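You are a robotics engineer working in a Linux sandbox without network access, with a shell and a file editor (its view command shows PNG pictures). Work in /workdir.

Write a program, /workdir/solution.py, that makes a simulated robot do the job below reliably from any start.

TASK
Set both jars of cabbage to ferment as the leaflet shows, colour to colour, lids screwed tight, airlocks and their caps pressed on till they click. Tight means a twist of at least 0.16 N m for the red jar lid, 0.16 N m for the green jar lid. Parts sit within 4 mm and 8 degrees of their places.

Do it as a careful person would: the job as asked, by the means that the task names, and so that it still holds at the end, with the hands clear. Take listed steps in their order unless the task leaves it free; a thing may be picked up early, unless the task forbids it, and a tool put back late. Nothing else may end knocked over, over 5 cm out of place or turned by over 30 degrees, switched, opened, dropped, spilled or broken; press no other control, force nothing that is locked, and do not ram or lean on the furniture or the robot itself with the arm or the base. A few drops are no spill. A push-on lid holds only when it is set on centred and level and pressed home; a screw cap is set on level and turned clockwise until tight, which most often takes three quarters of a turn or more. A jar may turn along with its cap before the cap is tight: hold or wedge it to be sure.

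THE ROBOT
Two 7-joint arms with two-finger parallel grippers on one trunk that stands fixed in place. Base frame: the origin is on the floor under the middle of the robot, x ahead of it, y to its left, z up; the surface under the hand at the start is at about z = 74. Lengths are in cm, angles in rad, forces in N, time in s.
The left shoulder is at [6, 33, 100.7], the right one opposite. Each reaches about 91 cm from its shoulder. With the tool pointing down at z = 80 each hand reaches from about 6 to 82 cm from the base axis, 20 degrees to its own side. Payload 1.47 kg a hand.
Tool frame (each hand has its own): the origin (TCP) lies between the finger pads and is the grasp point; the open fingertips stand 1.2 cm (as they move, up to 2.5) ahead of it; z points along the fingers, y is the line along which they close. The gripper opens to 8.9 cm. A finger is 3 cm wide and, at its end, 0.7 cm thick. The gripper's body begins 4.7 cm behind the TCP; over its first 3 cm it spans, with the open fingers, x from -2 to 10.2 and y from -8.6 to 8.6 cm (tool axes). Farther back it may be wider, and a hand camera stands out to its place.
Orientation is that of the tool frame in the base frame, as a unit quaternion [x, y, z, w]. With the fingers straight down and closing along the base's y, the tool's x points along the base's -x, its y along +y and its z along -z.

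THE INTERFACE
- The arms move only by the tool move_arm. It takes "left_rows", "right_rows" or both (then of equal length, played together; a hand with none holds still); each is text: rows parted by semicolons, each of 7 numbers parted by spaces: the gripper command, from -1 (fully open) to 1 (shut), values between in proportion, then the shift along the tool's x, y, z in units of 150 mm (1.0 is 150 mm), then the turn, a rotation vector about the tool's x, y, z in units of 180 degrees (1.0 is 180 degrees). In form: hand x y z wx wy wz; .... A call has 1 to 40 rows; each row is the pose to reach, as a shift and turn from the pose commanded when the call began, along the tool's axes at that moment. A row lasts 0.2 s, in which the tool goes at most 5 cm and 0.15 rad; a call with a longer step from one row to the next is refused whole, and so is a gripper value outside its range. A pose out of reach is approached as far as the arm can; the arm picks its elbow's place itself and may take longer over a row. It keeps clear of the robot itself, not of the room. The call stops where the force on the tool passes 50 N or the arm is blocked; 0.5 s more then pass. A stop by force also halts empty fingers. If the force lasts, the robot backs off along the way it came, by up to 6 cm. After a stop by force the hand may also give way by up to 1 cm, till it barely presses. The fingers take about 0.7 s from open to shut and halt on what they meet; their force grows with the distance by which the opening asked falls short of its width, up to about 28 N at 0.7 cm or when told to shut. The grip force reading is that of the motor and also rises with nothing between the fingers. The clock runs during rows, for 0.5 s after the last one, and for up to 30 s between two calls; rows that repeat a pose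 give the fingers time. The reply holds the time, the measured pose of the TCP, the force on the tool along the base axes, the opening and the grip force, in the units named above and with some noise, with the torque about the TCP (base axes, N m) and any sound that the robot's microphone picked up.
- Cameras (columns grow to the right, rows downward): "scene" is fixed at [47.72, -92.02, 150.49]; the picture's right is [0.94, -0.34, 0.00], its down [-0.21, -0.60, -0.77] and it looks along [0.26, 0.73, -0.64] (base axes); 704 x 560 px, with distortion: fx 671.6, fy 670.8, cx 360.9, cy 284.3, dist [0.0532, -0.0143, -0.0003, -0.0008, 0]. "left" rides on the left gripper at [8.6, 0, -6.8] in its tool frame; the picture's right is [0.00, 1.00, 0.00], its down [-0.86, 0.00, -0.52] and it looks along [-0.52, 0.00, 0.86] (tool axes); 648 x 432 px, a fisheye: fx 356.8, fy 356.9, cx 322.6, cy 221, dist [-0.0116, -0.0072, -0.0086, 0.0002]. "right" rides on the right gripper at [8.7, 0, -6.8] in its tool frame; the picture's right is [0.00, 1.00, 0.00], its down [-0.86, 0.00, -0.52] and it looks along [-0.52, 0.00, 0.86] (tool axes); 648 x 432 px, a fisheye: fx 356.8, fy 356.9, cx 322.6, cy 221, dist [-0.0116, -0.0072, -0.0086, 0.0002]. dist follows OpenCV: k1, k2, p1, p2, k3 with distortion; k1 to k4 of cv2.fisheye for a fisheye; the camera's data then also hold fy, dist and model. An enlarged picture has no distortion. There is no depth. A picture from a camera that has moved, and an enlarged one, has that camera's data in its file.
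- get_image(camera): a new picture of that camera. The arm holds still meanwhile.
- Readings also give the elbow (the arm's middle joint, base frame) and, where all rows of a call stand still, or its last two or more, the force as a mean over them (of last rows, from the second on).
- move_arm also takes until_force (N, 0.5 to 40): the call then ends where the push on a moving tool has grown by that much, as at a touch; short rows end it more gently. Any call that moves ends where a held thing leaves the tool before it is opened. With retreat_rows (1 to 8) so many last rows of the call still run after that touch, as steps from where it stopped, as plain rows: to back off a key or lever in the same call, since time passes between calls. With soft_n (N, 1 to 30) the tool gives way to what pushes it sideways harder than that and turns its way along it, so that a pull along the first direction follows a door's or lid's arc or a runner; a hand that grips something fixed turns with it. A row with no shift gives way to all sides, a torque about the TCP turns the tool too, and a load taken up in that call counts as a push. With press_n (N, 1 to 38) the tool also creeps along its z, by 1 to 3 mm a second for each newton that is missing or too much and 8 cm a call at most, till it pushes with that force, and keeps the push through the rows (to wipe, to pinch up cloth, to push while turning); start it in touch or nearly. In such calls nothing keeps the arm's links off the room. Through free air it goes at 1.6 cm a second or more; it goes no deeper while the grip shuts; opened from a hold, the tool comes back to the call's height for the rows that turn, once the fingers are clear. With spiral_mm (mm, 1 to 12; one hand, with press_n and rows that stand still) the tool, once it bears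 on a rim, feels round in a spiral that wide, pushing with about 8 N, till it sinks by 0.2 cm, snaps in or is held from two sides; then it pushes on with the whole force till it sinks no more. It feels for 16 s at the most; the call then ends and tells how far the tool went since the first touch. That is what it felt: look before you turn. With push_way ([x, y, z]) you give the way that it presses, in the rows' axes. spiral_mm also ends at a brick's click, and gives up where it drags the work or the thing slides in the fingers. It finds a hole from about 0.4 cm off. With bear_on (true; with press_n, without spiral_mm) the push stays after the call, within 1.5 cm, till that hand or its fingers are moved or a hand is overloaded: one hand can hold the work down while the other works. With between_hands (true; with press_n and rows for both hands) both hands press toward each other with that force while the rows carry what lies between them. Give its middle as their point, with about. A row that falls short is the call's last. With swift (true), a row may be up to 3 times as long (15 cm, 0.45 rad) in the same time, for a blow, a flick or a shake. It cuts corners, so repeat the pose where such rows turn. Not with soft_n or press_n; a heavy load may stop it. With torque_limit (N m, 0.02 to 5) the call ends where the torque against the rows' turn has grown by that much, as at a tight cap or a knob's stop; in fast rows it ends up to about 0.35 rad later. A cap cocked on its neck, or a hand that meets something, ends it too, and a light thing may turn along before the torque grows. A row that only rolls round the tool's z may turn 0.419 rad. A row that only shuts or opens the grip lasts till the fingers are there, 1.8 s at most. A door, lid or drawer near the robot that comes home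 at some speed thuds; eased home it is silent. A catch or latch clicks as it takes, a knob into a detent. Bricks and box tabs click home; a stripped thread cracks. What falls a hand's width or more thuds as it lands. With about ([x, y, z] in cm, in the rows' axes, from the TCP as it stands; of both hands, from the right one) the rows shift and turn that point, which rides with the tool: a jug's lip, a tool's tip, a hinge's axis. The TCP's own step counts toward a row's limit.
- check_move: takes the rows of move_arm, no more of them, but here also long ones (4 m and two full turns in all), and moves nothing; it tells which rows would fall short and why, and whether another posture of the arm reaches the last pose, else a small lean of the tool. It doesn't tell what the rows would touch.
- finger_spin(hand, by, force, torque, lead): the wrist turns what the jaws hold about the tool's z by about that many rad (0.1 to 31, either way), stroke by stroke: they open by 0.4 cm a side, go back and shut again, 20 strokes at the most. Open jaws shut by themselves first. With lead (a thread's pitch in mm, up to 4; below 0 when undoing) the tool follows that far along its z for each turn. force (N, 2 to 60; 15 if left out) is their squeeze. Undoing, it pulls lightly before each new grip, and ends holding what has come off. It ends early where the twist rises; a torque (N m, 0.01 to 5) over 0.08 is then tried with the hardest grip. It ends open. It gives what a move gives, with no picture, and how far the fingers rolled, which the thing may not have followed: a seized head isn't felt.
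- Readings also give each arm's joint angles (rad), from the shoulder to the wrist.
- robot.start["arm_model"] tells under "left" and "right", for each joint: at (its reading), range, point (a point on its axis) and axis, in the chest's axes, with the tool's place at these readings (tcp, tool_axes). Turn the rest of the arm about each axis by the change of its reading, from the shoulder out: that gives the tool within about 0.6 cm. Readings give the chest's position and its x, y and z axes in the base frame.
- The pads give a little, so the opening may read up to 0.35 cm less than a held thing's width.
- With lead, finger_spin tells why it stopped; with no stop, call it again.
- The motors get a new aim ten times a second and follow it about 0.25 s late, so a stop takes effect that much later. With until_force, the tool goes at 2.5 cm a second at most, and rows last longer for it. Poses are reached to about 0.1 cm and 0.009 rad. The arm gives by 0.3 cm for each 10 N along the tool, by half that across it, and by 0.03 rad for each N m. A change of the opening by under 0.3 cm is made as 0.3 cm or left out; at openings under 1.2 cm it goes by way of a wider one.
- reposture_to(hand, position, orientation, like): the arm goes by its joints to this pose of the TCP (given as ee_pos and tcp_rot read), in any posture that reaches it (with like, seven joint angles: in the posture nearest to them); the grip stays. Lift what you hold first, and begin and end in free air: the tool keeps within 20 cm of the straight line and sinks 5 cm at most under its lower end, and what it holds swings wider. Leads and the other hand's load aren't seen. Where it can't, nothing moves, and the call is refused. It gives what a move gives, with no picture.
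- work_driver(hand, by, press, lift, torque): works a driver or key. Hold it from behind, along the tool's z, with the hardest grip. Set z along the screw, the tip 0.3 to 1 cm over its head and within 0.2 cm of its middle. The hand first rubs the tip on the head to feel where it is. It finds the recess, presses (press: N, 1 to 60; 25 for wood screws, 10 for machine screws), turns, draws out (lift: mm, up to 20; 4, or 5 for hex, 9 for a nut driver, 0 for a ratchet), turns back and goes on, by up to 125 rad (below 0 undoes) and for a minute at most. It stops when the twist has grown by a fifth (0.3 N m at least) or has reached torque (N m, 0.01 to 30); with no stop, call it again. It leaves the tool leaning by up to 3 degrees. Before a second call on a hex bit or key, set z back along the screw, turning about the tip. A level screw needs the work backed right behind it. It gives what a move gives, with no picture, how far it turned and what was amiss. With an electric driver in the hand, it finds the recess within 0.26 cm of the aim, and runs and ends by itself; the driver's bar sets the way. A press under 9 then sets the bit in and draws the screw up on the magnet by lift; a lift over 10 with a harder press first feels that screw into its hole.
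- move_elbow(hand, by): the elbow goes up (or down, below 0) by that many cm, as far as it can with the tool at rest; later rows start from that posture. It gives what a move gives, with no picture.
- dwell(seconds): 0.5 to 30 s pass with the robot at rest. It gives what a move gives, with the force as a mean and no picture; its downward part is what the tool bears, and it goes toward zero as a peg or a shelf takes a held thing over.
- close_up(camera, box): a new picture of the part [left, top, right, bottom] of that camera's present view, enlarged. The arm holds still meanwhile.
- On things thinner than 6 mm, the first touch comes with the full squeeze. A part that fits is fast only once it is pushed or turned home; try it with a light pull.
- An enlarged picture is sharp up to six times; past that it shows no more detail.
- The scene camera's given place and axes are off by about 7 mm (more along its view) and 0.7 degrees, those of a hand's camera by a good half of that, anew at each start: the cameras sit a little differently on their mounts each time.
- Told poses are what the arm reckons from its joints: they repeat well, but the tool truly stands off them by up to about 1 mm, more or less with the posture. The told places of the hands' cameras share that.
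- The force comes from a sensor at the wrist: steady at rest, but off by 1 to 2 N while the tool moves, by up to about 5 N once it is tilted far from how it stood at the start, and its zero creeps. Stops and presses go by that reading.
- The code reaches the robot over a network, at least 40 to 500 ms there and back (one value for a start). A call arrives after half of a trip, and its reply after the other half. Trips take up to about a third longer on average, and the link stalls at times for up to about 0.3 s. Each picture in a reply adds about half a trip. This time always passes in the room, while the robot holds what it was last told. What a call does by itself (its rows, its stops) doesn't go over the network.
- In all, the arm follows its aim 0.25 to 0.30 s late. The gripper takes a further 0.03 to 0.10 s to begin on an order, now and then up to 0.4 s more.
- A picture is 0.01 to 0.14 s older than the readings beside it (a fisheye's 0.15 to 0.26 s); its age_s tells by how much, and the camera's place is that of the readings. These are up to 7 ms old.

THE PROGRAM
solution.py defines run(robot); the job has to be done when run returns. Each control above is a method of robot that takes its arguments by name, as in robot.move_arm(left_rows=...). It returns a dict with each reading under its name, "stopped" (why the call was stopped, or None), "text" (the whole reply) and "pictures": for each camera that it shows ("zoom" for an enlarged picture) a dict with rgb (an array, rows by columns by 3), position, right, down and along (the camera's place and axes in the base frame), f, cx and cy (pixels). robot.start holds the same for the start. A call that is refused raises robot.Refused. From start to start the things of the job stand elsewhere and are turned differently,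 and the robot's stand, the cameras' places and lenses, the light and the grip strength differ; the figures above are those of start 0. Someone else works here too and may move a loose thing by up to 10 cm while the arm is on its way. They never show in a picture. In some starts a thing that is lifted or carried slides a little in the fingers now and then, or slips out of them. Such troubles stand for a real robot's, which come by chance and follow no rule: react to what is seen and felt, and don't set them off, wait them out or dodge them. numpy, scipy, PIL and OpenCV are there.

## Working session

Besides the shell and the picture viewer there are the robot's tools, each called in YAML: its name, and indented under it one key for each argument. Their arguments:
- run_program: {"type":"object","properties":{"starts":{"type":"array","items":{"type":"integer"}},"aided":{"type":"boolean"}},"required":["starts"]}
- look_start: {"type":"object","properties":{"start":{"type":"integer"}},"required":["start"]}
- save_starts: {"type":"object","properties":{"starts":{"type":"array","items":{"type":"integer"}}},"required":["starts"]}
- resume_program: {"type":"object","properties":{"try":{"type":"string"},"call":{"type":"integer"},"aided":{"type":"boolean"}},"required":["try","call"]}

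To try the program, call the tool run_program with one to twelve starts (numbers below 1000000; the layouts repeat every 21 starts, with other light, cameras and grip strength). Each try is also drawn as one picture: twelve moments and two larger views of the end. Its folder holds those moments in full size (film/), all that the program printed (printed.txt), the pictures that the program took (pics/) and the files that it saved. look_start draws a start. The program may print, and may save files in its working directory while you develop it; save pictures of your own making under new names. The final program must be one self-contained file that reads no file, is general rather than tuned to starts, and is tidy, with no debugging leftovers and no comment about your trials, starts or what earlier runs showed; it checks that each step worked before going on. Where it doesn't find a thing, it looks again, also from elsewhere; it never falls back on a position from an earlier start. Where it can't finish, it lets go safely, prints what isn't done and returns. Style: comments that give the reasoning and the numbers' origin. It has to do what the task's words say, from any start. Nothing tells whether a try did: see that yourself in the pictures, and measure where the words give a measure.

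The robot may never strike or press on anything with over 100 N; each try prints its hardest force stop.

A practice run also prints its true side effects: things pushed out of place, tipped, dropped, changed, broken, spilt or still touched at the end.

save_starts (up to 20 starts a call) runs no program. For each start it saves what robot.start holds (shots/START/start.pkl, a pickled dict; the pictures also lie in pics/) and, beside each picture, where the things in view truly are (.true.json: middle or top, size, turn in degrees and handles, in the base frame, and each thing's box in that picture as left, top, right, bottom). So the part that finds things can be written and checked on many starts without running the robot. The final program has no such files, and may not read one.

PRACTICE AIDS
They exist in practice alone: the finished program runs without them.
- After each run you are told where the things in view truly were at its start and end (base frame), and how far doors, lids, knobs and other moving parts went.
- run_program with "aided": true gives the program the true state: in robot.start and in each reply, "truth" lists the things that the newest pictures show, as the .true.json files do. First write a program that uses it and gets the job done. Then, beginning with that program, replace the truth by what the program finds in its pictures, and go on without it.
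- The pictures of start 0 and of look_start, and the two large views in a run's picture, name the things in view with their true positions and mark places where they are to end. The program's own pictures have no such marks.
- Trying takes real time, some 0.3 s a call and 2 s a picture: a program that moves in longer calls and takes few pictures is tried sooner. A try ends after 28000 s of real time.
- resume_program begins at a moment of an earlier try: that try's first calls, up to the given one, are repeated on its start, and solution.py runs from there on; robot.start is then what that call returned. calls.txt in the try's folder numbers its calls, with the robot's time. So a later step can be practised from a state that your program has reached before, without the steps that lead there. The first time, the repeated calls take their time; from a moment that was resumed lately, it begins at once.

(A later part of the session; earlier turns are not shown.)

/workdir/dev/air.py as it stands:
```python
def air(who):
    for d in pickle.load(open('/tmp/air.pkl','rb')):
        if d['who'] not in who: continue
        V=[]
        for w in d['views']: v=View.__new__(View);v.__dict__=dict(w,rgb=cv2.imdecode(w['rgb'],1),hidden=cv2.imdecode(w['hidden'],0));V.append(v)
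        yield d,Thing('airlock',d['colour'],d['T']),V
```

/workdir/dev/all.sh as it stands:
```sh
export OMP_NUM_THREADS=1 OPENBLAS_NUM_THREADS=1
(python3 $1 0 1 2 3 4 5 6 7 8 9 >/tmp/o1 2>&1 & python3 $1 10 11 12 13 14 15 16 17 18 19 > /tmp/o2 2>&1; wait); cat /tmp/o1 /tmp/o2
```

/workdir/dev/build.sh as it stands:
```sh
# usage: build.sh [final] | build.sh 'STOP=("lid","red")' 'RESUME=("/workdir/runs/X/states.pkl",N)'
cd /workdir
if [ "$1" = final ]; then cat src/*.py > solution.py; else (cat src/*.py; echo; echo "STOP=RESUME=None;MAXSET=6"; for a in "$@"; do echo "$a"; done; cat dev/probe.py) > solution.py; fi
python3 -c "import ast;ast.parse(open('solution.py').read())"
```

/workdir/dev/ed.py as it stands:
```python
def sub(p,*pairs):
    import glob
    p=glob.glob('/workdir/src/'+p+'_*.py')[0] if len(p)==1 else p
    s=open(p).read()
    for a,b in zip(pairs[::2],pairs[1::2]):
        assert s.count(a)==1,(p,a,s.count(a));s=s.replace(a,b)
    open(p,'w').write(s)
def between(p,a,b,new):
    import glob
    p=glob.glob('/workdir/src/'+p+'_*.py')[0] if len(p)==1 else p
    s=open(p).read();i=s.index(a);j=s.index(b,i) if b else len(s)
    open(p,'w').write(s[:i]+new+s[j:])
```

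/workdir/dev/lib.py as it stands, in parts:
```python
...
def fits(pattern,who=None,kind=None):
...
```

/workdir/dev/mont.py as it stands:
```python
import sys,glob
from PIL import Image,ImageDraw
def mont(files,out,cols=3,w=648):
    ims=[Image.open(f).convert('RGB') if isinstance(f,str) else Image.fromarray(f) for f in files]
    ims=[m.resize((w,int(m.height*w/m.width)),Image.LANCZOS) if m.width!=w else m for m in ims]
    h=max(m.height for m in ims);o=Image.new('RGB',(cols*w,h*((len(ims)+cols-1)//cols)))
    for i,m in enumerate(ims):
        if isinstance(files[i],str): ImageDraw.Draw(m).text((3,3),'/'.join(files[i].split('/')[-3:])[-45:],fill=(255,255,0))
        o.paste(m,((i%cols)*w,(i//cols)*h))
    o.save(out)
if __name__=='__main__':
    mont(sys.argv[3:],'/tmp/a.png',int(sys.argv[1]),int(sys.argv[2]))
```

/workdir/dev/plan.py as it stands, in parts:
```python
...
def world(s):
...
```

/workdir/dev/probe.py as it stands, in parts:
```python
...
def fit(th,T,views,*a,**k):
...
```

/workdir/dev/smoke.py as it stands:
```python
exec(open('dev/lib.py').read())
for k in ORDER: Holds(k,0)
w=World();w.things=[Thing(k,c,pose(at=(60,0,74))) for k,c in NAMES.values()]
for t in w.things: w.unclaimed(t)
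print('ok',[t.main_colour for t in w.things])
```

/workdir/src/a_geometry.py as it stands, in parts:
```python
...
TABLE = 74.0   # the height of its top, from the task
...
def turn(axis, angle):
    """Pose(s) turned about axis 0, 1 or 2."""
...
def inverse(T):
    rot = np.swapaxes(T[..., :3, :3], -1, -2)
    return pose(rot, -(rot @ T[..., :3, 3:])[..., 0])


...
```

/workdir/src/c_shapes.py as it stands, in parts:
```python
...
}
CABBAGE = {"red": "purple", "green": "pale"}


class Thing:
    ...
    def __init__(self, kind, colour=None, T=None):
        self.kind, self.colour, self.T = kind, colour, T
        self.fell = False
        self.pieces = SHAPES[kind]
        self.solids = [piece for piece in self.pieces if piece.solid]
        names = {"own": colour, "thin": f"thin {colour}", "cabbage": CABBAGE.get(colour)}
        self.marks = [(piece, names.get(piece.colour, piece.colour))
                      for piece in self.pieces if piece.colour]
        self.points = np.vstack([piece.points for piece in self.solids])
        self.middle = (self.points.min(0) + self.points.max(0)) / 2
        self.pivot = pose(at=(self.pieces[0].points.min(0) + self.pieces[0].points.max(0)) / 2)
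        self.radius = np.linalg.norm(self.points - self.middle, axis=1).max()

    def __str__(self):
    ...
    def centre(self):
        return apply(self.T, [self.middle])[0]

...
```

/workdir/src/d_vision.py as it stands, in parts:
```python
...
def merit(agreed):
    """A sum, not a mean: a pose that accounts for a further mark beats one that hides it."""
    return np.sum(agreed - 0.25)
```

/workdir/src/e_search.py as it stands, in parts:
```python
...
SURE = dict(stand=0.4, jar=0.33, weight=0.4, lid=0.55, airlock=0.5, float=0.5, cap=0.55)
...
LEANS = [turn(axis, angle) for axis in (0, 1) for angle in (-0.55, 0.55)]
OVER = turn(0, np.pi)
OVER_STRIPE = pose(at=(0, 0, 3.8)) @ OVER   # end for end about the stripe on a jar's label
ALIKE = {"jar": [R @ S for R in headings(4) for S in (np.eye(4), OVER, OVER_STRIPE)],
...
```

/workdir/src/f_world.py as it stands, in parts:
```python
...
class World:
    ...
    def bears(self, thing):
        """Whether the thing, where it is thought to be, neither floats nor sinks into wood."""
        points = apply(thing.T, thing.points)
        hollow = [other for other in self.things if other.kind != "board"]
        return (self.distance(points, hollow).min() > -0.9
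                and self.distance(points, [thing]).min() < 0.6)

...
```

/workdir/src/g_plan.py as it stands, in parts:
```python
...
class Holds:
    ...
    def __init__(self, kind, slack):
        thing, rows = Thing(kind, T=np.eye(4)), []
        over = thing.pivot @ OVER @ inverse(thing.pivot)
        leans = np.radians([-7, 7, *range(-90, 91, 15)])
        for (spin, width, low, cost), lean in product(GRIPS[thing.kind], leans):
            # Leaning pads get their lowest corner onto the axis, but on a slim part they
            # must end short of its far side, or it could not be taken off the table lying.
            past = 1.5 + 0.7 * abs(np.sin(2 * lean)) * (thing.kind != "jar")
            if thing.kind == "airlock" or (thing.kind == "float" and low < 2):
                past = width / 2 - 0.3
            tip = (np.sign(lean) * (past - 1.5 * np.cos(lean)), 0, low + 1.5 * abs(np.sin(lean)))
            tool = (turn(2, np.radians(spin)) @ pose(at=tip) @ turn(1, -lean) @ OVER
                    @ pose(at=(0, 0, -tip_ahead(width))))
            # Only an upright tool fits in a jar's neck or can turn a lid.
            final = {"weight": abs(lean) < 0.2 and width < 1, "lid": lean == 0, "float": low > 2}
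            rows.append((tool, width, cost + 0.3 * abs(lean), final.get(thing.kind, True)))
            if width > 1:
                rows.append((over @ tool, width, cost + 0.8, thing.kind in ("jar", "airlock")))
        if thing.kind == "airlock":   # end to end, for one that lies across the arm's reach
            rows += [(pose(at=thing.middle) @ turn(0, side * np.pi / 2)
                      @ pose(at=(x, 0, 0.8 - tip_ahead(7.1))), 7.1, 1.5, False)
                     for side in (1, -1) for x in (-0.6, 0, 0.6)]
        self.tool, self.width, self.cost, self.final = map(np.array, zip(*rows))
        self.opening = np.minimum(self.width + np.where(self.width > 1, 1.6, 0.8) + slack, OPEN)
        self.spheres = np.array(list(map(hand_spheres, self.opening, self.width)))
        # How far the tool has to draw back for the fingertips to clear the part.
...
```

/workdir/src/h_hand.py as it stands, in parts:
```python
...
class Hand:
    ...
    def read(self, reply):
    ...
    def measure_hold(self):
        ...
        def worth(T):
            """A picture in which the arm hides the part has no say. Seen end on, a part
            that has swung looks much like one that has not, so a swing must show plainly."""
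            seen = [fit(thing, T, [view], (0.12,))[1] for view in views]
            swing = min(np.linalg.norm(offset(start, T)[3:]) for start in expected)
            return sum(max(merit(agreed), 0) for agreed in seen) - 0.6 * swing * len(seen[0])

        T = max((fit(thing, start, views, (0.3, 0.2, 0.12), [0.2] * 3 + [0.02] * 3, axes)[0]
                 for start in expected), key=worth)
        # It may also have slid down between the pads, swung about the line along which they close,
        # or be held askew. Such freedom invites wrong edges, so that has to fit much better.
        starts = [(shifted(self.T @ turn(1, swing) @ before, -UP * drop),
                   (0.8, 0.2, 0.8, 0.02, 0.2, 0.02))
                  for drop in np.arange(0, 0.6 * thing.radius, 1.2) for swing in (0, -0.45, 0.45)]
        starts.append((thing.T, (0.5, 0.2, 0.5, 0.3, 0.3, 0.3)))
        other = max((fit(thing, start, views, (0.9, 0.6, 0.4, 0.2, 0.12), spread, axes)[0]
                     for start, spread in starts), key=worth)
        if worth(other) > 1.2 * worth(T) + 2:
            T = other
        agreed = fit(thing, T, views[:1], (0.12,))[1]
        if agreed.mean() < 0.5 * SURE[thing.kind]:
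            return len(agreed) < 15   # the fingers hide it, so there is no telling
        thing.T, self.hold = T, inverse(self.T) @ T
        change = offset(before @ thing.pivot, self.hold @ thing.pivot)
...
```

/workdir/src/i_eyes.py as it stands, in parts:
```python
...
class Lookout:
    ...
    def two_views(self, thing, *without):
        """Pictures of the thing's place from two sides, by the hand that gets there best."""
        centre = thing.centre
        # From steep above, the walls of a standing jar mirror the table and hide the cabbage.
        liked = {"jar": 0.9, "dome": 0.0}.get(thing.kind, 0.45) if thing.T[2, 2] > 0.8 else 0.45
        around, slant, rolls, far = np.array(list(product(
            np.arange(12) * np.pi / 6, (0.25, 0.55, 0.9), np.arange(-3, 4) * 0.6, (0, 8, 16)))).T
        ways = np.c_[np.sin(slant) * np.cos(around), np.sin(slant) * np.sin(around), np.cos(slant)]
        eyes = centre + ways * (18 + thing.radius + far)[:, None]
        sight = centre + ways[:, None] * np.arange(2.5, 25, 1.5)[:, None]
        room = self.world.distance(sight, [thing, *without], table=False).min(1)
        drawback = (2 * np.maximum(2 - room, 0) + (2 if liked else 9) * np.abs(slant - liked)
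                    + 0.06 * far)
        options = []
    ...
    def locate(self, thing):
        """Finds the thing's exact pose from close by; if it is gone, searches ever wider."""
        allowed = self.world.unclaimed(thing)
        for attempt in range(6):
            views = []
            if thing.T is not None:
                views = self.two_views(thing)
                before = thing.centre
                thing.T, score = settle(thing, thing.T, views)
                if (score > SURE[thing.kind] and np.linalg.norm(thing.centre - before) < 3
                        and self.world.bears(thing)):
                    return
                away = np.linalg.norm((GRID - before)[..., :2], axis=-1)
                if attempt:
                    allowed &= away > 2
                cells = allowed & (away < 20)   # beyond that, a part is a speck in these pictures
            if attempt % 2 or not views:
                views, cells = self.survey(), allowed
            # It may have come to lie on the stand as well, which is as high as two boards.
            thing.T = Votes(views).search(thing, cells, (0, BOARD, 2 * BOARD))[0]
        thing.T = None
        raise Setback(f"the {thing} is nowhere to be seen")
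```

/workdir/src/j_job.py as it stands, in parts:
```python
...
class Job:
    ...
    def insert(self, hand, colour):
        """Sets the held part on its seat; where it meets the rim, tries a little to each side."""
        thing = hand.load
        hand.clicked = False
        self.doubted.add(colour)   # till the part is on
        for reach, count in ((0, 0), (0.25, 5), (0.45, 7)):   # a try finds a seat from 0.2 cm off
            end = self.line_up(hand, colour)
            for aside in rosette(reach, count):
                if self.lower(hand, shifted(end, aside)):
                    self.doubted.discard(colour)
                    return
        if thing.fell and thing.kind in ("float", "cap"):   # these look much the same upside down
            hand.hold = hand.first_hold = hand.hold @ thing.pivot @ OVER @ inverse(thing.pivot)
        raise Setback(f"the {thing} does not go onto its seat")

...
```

View /tmp/m.png

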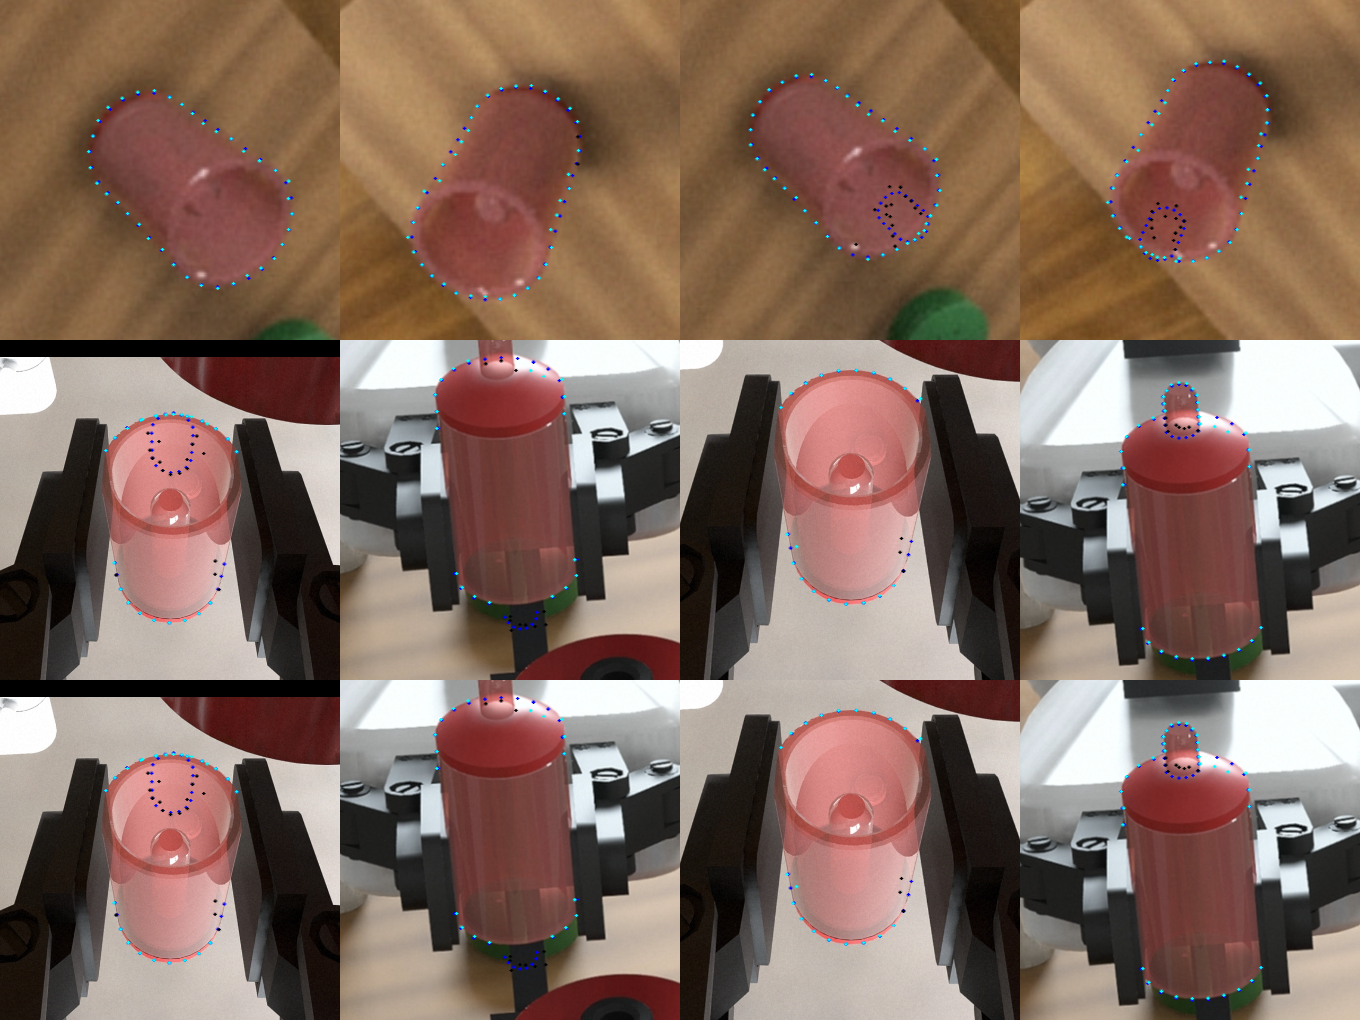

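```bash
cd /workdir && python3 - <<'E'
exec(open('dev/ed.py').read())
sub('c','''        self.radius = np.linalg.norm(self.points - self.middle, axis=1).max()
''','''        self.over = self.pivot @ OVER @ inverse(self.pivot)   # end for end, on the spot
        self.radius = np.linalg.norm(self.points - self.middle, axis=1).max()
''','''CABBAGE = {"red": "purple", "green": "pale"}
''','''CABBAGE = {"red": "purple", "green": "pale"}
OVER = turn(0, np.pi)
''')
sub('e','''OVER = turn(0, np.pi)
''','')
sub('g','''        over = thing.pivot @ OVER @ inverse(thing.pivot)
''','','''                rows.append((over @ tool, width, cost + 0.8, thing.kind in ("jar", "airlock")))''',
'''                rows.append((thing.over @ tool, width, cost + 0.8, kind in ("jar", "airlock")))''')
sub('j','hand.hold @ thing.pivot @ OVER @ inverse(thing.pivot)','hand.hold @ thing.over')
sub('i','''        # From steep above, the walls of a standing jar mirror the table and hide the cabbage.
        liked = {"jar": 0.9, "dome": 0.0}.get(thing.kind, 0.45) if thing.T[2, 2] > 0.8 else 0.45
''','''        # From steep above, the walls of a standing jar mirror the table and hide the cabbage,
        # and a standing airlock has the same outline either way up.
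        standing = thing.kind if abs(thing.T[2, 2]) > 0.8 else None
        liked = {"jar": 0.9, "airlock": 0.9, "dome": 0.0}.get(standing, 0.45)
''','''                if (score > SURE[thing.kind] and np.linalg.norm(thing.centre - before) < 3
                        and self.world.bears(thing)):
''','''                # Up on a jar, a part is seen against its own colour and scores less.
                needed = SURE[thing.kind] * (0.75 if thing.centre[2] > TABLE + 14 else 1)
                if (score > needed and np.linalg.norm(thing.centre - before) < 3
                        and self.world.bears(thing)):
''')
E
cat > dev/air3.py <<'E'
exec(open('dev/lib.py').read());exec(open('dev/air.py').read())
import itertools
src=air(['measure_hold']) if sys.argv[1]=='0' else ((d,d['thing'],d['views']) for p in('028_*','030_*') for d in fits(p,'measure_hold','airlock'))
M=[];seen_=set()
for d,thing,views in src:
    if (d['run'],d['n']) in seen_: continue
    seen_.add((d['run'],d['n']));axes=views[0].carrier[:3,:3]
    worth=lambda T:sum(max(merit(fit(thing,T,[v],(.12,))[1]),0) for v in views)
    T=fit(thing,thing.T,views,(0.3,0.2,0.12),[0.2]*3+[0.02]*3,axes)[0]
    F=fit(thing,T@thing.over,views,(.9,.6,.4,.2,.12),[.5]*3+[.02]*3,axes)[0]
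    a,b=worth(T),worth(F);M.append(b-1.2*a)
    if b>1.05*a: print(d['run'],d['n'],thing,'%.1f %.1f margin %.1f'%(a,b,M[-1]),d['true'] and d['true']['tilt'])
print(len(M),np.percentile(M,[10,50,90]))
E
bash dev/all.sh dev/air3.py
```

```text
018_start37 288 red airlock 13.6 16.9 margin 0.7 32
018_start42 257 green airlock 0.0 1.5 margin 1.5 102
018_start42 260 green airlock 0.3 0.4 margin 0.0 102
020_start51 267 red airlock 14.7 16.7 margin -0.9 0
020_start57 264 red airlock 16.2 18.4 margin -1.1 0
020_start59 284 red airlock 18.2 21.9 margin 0.1 2
023_start63 377 red airlock 20.1 24.6 margin 0.6 0
023_start63 405 green airlock 0.3 0.6 margin 0.3 101
023_start63 408 green airlock 0.0 0.0 margin 0.0 101
025_start75 226 red airlock 19.0 20.6 margin -2.2 0
025_start78 307 green airlock 13.4 16.7 margin 0.6 2
025_start80 275 red airlock 13.6 14.4 margin -2.0 0
025_start83 323 green airlock 14.5 15.2 margin -2.2 7
145 [-25.994 -14.18   -2.533]
028_start92 260 red airlock 16.0 17.5 margin -1.7 1
028_start92 311 green airlock 0.0 0.1 margin 0.1 30
030_start101 291 red airlock 15.0 15.8 margin -2.2 0
030_start102 255 red airlock 24.1 37.4 margin 8.5 179
030_start104 235 red airlock 23.1 24.7 margin -3.1 0
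67 [-29.976 -14.967  -2.714]
```

```bash
cd /workdir && python3 - <<'E'
exec(open('dev/ed.py').read())
sub('h','''            return sum(max(merit(agreed), 0) for agreed in seen) - 0.6 * swing * len(seen[0])
''','''            doubt = 0.6 * swing if swing < 2.5 else 0.1   # beyond that it is end for end
            return sum(max(merit(agreed), 0) for agreed in seen) - doubt * len(seen[0])
''','''        other = max((fit(''','''        if thing.kind == "airlock":   # it would go onto a lid the wrong way round as well
            starts.append((thing.T @ thing.over, [0.5] * 3 + [0.02] * 3))
        other = max((fit(''')
E
python3 dev/smoke.py; awk 'length>100' src/*.py; bash dev/build.sh 'RESUME=("/workdir/runs/030_start102/states.pkl",234)' 'STOP=("airlock","green")'
```

```text
ok ['red', 'purple', 'pale', 'grey', 'grey', 'red', 'green', 'red', 'green', 'red', 'green', 'board', 'board', 'paper']
```

resume_program:
  try: "030_start102"
  call: 234
  aided: true

```text
start 102: the program ran to its end; ended at 564 s after 30 calls; force stops 0; side effects: none; picture: runs/031_start102/film.png
truly, at the start (base frame, cm): jar stand middle [65.8, -4.5, 75.6], turned -110.0 degrees; red cabbage jar middle [67.8, 45.9, 80.8], turned -31.0 degrees; glass weight middle [51.1, -4.7, 75.5], turned 109.0 degrees; airlock float middle [64.2, 28.9, 77.5], turned -91.0 degrees; white cabbage jar middle [90.3, -42.7, 77.5], turned -92.0 degrees; glass weight middle [45.1, -24.8, 75.5], turned -60.0 degrees; airlock float middle [64.7, -34.5, 77.5], turned -91.0 degrees; red jar lid middle [54.4, -30.5, 76.9], turned 100.0 degrees; red airlock middle [72.3, 35.8, 78.1], turned -91.0 degrees; red airlock cap middle [70.6, -31.8, 76.3], turned -162.0 degrees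; green jar lid middle [48.5, 8.5, 75.3], turned 17.0 degrees; green airlock middle [65.9, -49.2, 75.6], turned -83.0 degrees; green airlock cap middle [69.7, 25.4, 76.3], turned 21.0 degrees; fermenting set left board middle [63.2, 28.9, 74.8], turned -91.0 degrees; fermenting set right board middle [63.7, -34.5, 74.8], turned -91.0 degrees
truly, at the end (base frame, cm): jar stand middle [65.9, -4.5, 75.6], turned -110.0 degrees; red cabbage jar middle [68.0, 1.3, 82.0], turned -111.0 degrees; glass weight middle [67.9, 1.4, 87.0], turned 145.0 degrees; airlock float middle [64.2, 28.9, 77.5], turned -91.0 degrees; white cabbage jar middle [63.7, -10.3, 82.0], turned 70.0 degrees; glass weight middle [63.9, -10.2, 87.0], turned 25.0 degrees; airlock float middle [64.7, -34.5, 77.5], turned -91.0 degrees; red jar lid middle [68.0, 1.3, 88.8], turned 55.0 degrees; red airlock middle [68.0, 1.3, 92.6], turned -123.0 degrees; red airlock cap middle [70.6, -31.8, 76.3], turned -162.0 degrees; green jar lid middle [63.7, -10.3, 88.8], turned -2.0 degrees; green airlock middle [65.9, -49.2, 75.6], turned -83.0 degrees; green airlock cap middle [69.7, 25.4, 76.3], turned 21.0 degrees; fermenting set leaflet middle [93.8, -4.2, 87.3], turned -80.0 degrees; fermenting set left board middle [63.2, 28.9, 74.8], turned -91.0 degrees; fermenting set right board middle [63.7, -34.5, 74.8], turned -91.0 degrees
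```

```bash
cd /workdir && grep -v "  \. " runs/031_start102/log.txt | cut -c1-140; bash dev/build.sh 'RESUME=("/workdir/runs/030_start102/states.pkl",294)' 'STOP=("airlock","green")'
```

```text
519 c235 ==== STEP airlock red
528 c240 locate red airlock 0.83 d 0.0 -0.0 0.0 at 72.3 35.9 78.0 t1 err -0.02 0.07 -0.11 t0
528 c240 PLAN red airlock left tilt 7 hold 7 w3.2 open 4.8 final True cost 0.1
531 c243 grasp red airlock 0.84 n35 d 0.02 0.04 0.05 r0.6 at 72.3 35.9 78.0 t1 err 0.00 0.07 -0.06 t0
546 c251 sight_base red lid 0.89 n143 d 0.00 0.02 0.09 r0.3 at 68.0 1.4 88.9 t0 err -0.01 0.07 0.11 t0
546 c253 measure_hold red airlock 0.94 n20 d -0.00 0.01 0.08 r0.4 at 72.0 7.4 94.6 t0 err 0.03 0.01 -0.02 t0
564 c264 sits red airlock 0.72 n35 d -0.11 0.03 0.12 r3.7 at 67.9 1.4 92.7 t1 err -0.05 0.06 0.06 t0
564 c264 END cpu 1
```

resume_program:
  try: "030_start102"
  call: 294
  aided: true

```text
start 102: the program ran to its end; ended at 712 s after 52 calls; force stops 0; side effects: none; picture: runs/032_start102/film.png
truly, at the start (base frame, cm): jar stand middle [65.8, -4.5, 75.6], turned -110.0 degrees; red cabbage jar middle [67.8, 45.9, 80.8], turned -31.0 degrees; glass weight middle [51.1, -4.7, 75.5], turned 109.0 degrees; airlock float middle [64.2, 28.9, 77.5], turned -91.0 degrees; white cabbage jar middle [90.3, -42.7, 77.5], turned -92.0 degrees; glass weight middle [45.1, -24.8, 75.5], turned -60.0 degrees; airlock float middle [64.7, -34.5, 77.5], turned -91.0 degrees; red jar lid middle [54.4, -30.5, 76.9], turned 100.0 degrees; red airlock middle [72.3, 35.8, 78.1], turned -91.0 degrees; red airlock cap middle [70.6, -31.8, 76.3], turned -162.0 degrees; green jar lid middle [48.5, 8.5, 75.3], turned 17.0 degrees; green airlock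 middle [65.9, -49.2, 75.6], turned -83.0 degrees; green airlock cap middle [69.7, 25.4, 76.3], turned 21.0 degrees; fermenting set left board middle [63.2, 28.9, 74.8], turned -91.0 degrees; fermenting set right board middle [63.7, -34.5, 74.8], turned -91.0 degrees
truly, at the end (base frame, cm): jar stand middle [65.9, -4.5, 75.6], turned -110.0 degrees; red cabbage jar middle [68.0, 1.3, 82.0], turned -111.0 degrees; glass weight middle [68.0, 1.4, 87.0], turned 145.0 degrees; airlock float middle [64.2, 28.9, 77.5], turned -91.0 degrees; white cabbage jar middle [63.7, -10.3, 82.0], turned 70.0 degrees; glass weight middle [63.9, -10.2, 87.0], turned 25.0 degrees; airlock float middle [64.7, -34.5, 77.5], turned -91.0 degrees; red jar lid middle [68.0, 1.3, 88.8], turned 55.0 degrees; red airlock middle [68.0, 1.3, 92.6], turned -105.0 degrees; red airlock cap middle [70.6, -31.8, 76.3], turned -162.0 degrees; green jar lid middle [63.7, -10.3, 88.8], turned -2.0 degrees; green airlock middle [65.9, -49.2, 75.6], turned -83.0 degrees; green airlock cap middle [69.7, 25.4, 76.3], turned 21.0 degrees; fermenting set leaflet middle [93.8, -4.2, 87.3], turned -80.0 degrees; fermenting set right board middle [63.7, -34.5, 74.8], turned -91.0 degrees; fermenting set left board middle [63.2, 29.0, 74.8], turned -91.0 degrees
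```

```bash
cd /workdir && grep -v "  \. " runs/032_start102/log.txt | cut -c1-140
```

```text
617 c295 ==== STEP airlock red
624 c300 sits red airlock 0.40 n89 d 0.08 0.02 -0.44 r3.2 at 68.2 1.5 92.1 t1 err -0.01 -0.01 -0.80 t180
632 c304 sits red airlock 0.32 n81 d 0.18 0.12 -0.43 r2.6 at 68.2 1.6 92.1 t1 err 0.02 0.07 -0.79 t180
632 c304 NOT SITTING red airlock
638 c308 locate red airlock 0.41 d 0.2 0.1 0.6 at 68.2 1.5 92.9 t180 err 0.04 0.05 0.01 t180
644 c312 sits red airlock 0.32 n89 d 0.17 0.04 -0.32 r1.0 at 68.2 1.5 92.2 t1 err 0.03 0.03 -0.68 t180
652 c317 sits red airlock 0.39 n89 d 0.21 0.16 -0.41 r7.9 at 68.3 1.6 92.1 t0 err 0.06 0.10 -0.77 t180
652 c317 NOT SITTING red airlock
652 c317 PLAN red airlock left tilt 105 hold 75 w3.2 open 4.8 final True cost 1.7
658 c321 grasp red airlock 0.46 n38 d 0.03 -0.03 0.02 r0.1 at 68.3 1.5 92.9 t180 err 0.07 0.02 0.03 t180
669 c326 REFUSED reposture_to {'like': '1.02 0.74 -0.00 1.11 -1.22 1.79 1.94', 'position': '57.14 -3.68 107.68'}
690 c332 sight_base red lid 0.81 n138 d -0.09 -0.20 -0.00 r0.3 at 68.0 1.2 88.8 t0 err -0.01 -0.05 0.02 t0
690 c334 measure_hold red airlock 0.99 n24 d 0.08 0.06 -0.05 r0.8 at 60.1 7.5 94.4 t1 err -0.08 -0.11 -0.00 t0
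711 c345 sits red airlock 0.70 n37 d 0.04 0.03 0.00 r3.5 at 68.0 1.2 92.5 t1 err 0.02 -0.06 -0.06 t0
711 c345 END cpu 3
```

```bash
cd /workdir && bash dev/build.sh && cp -r src backup/src_033
```

```text
(no output)
```

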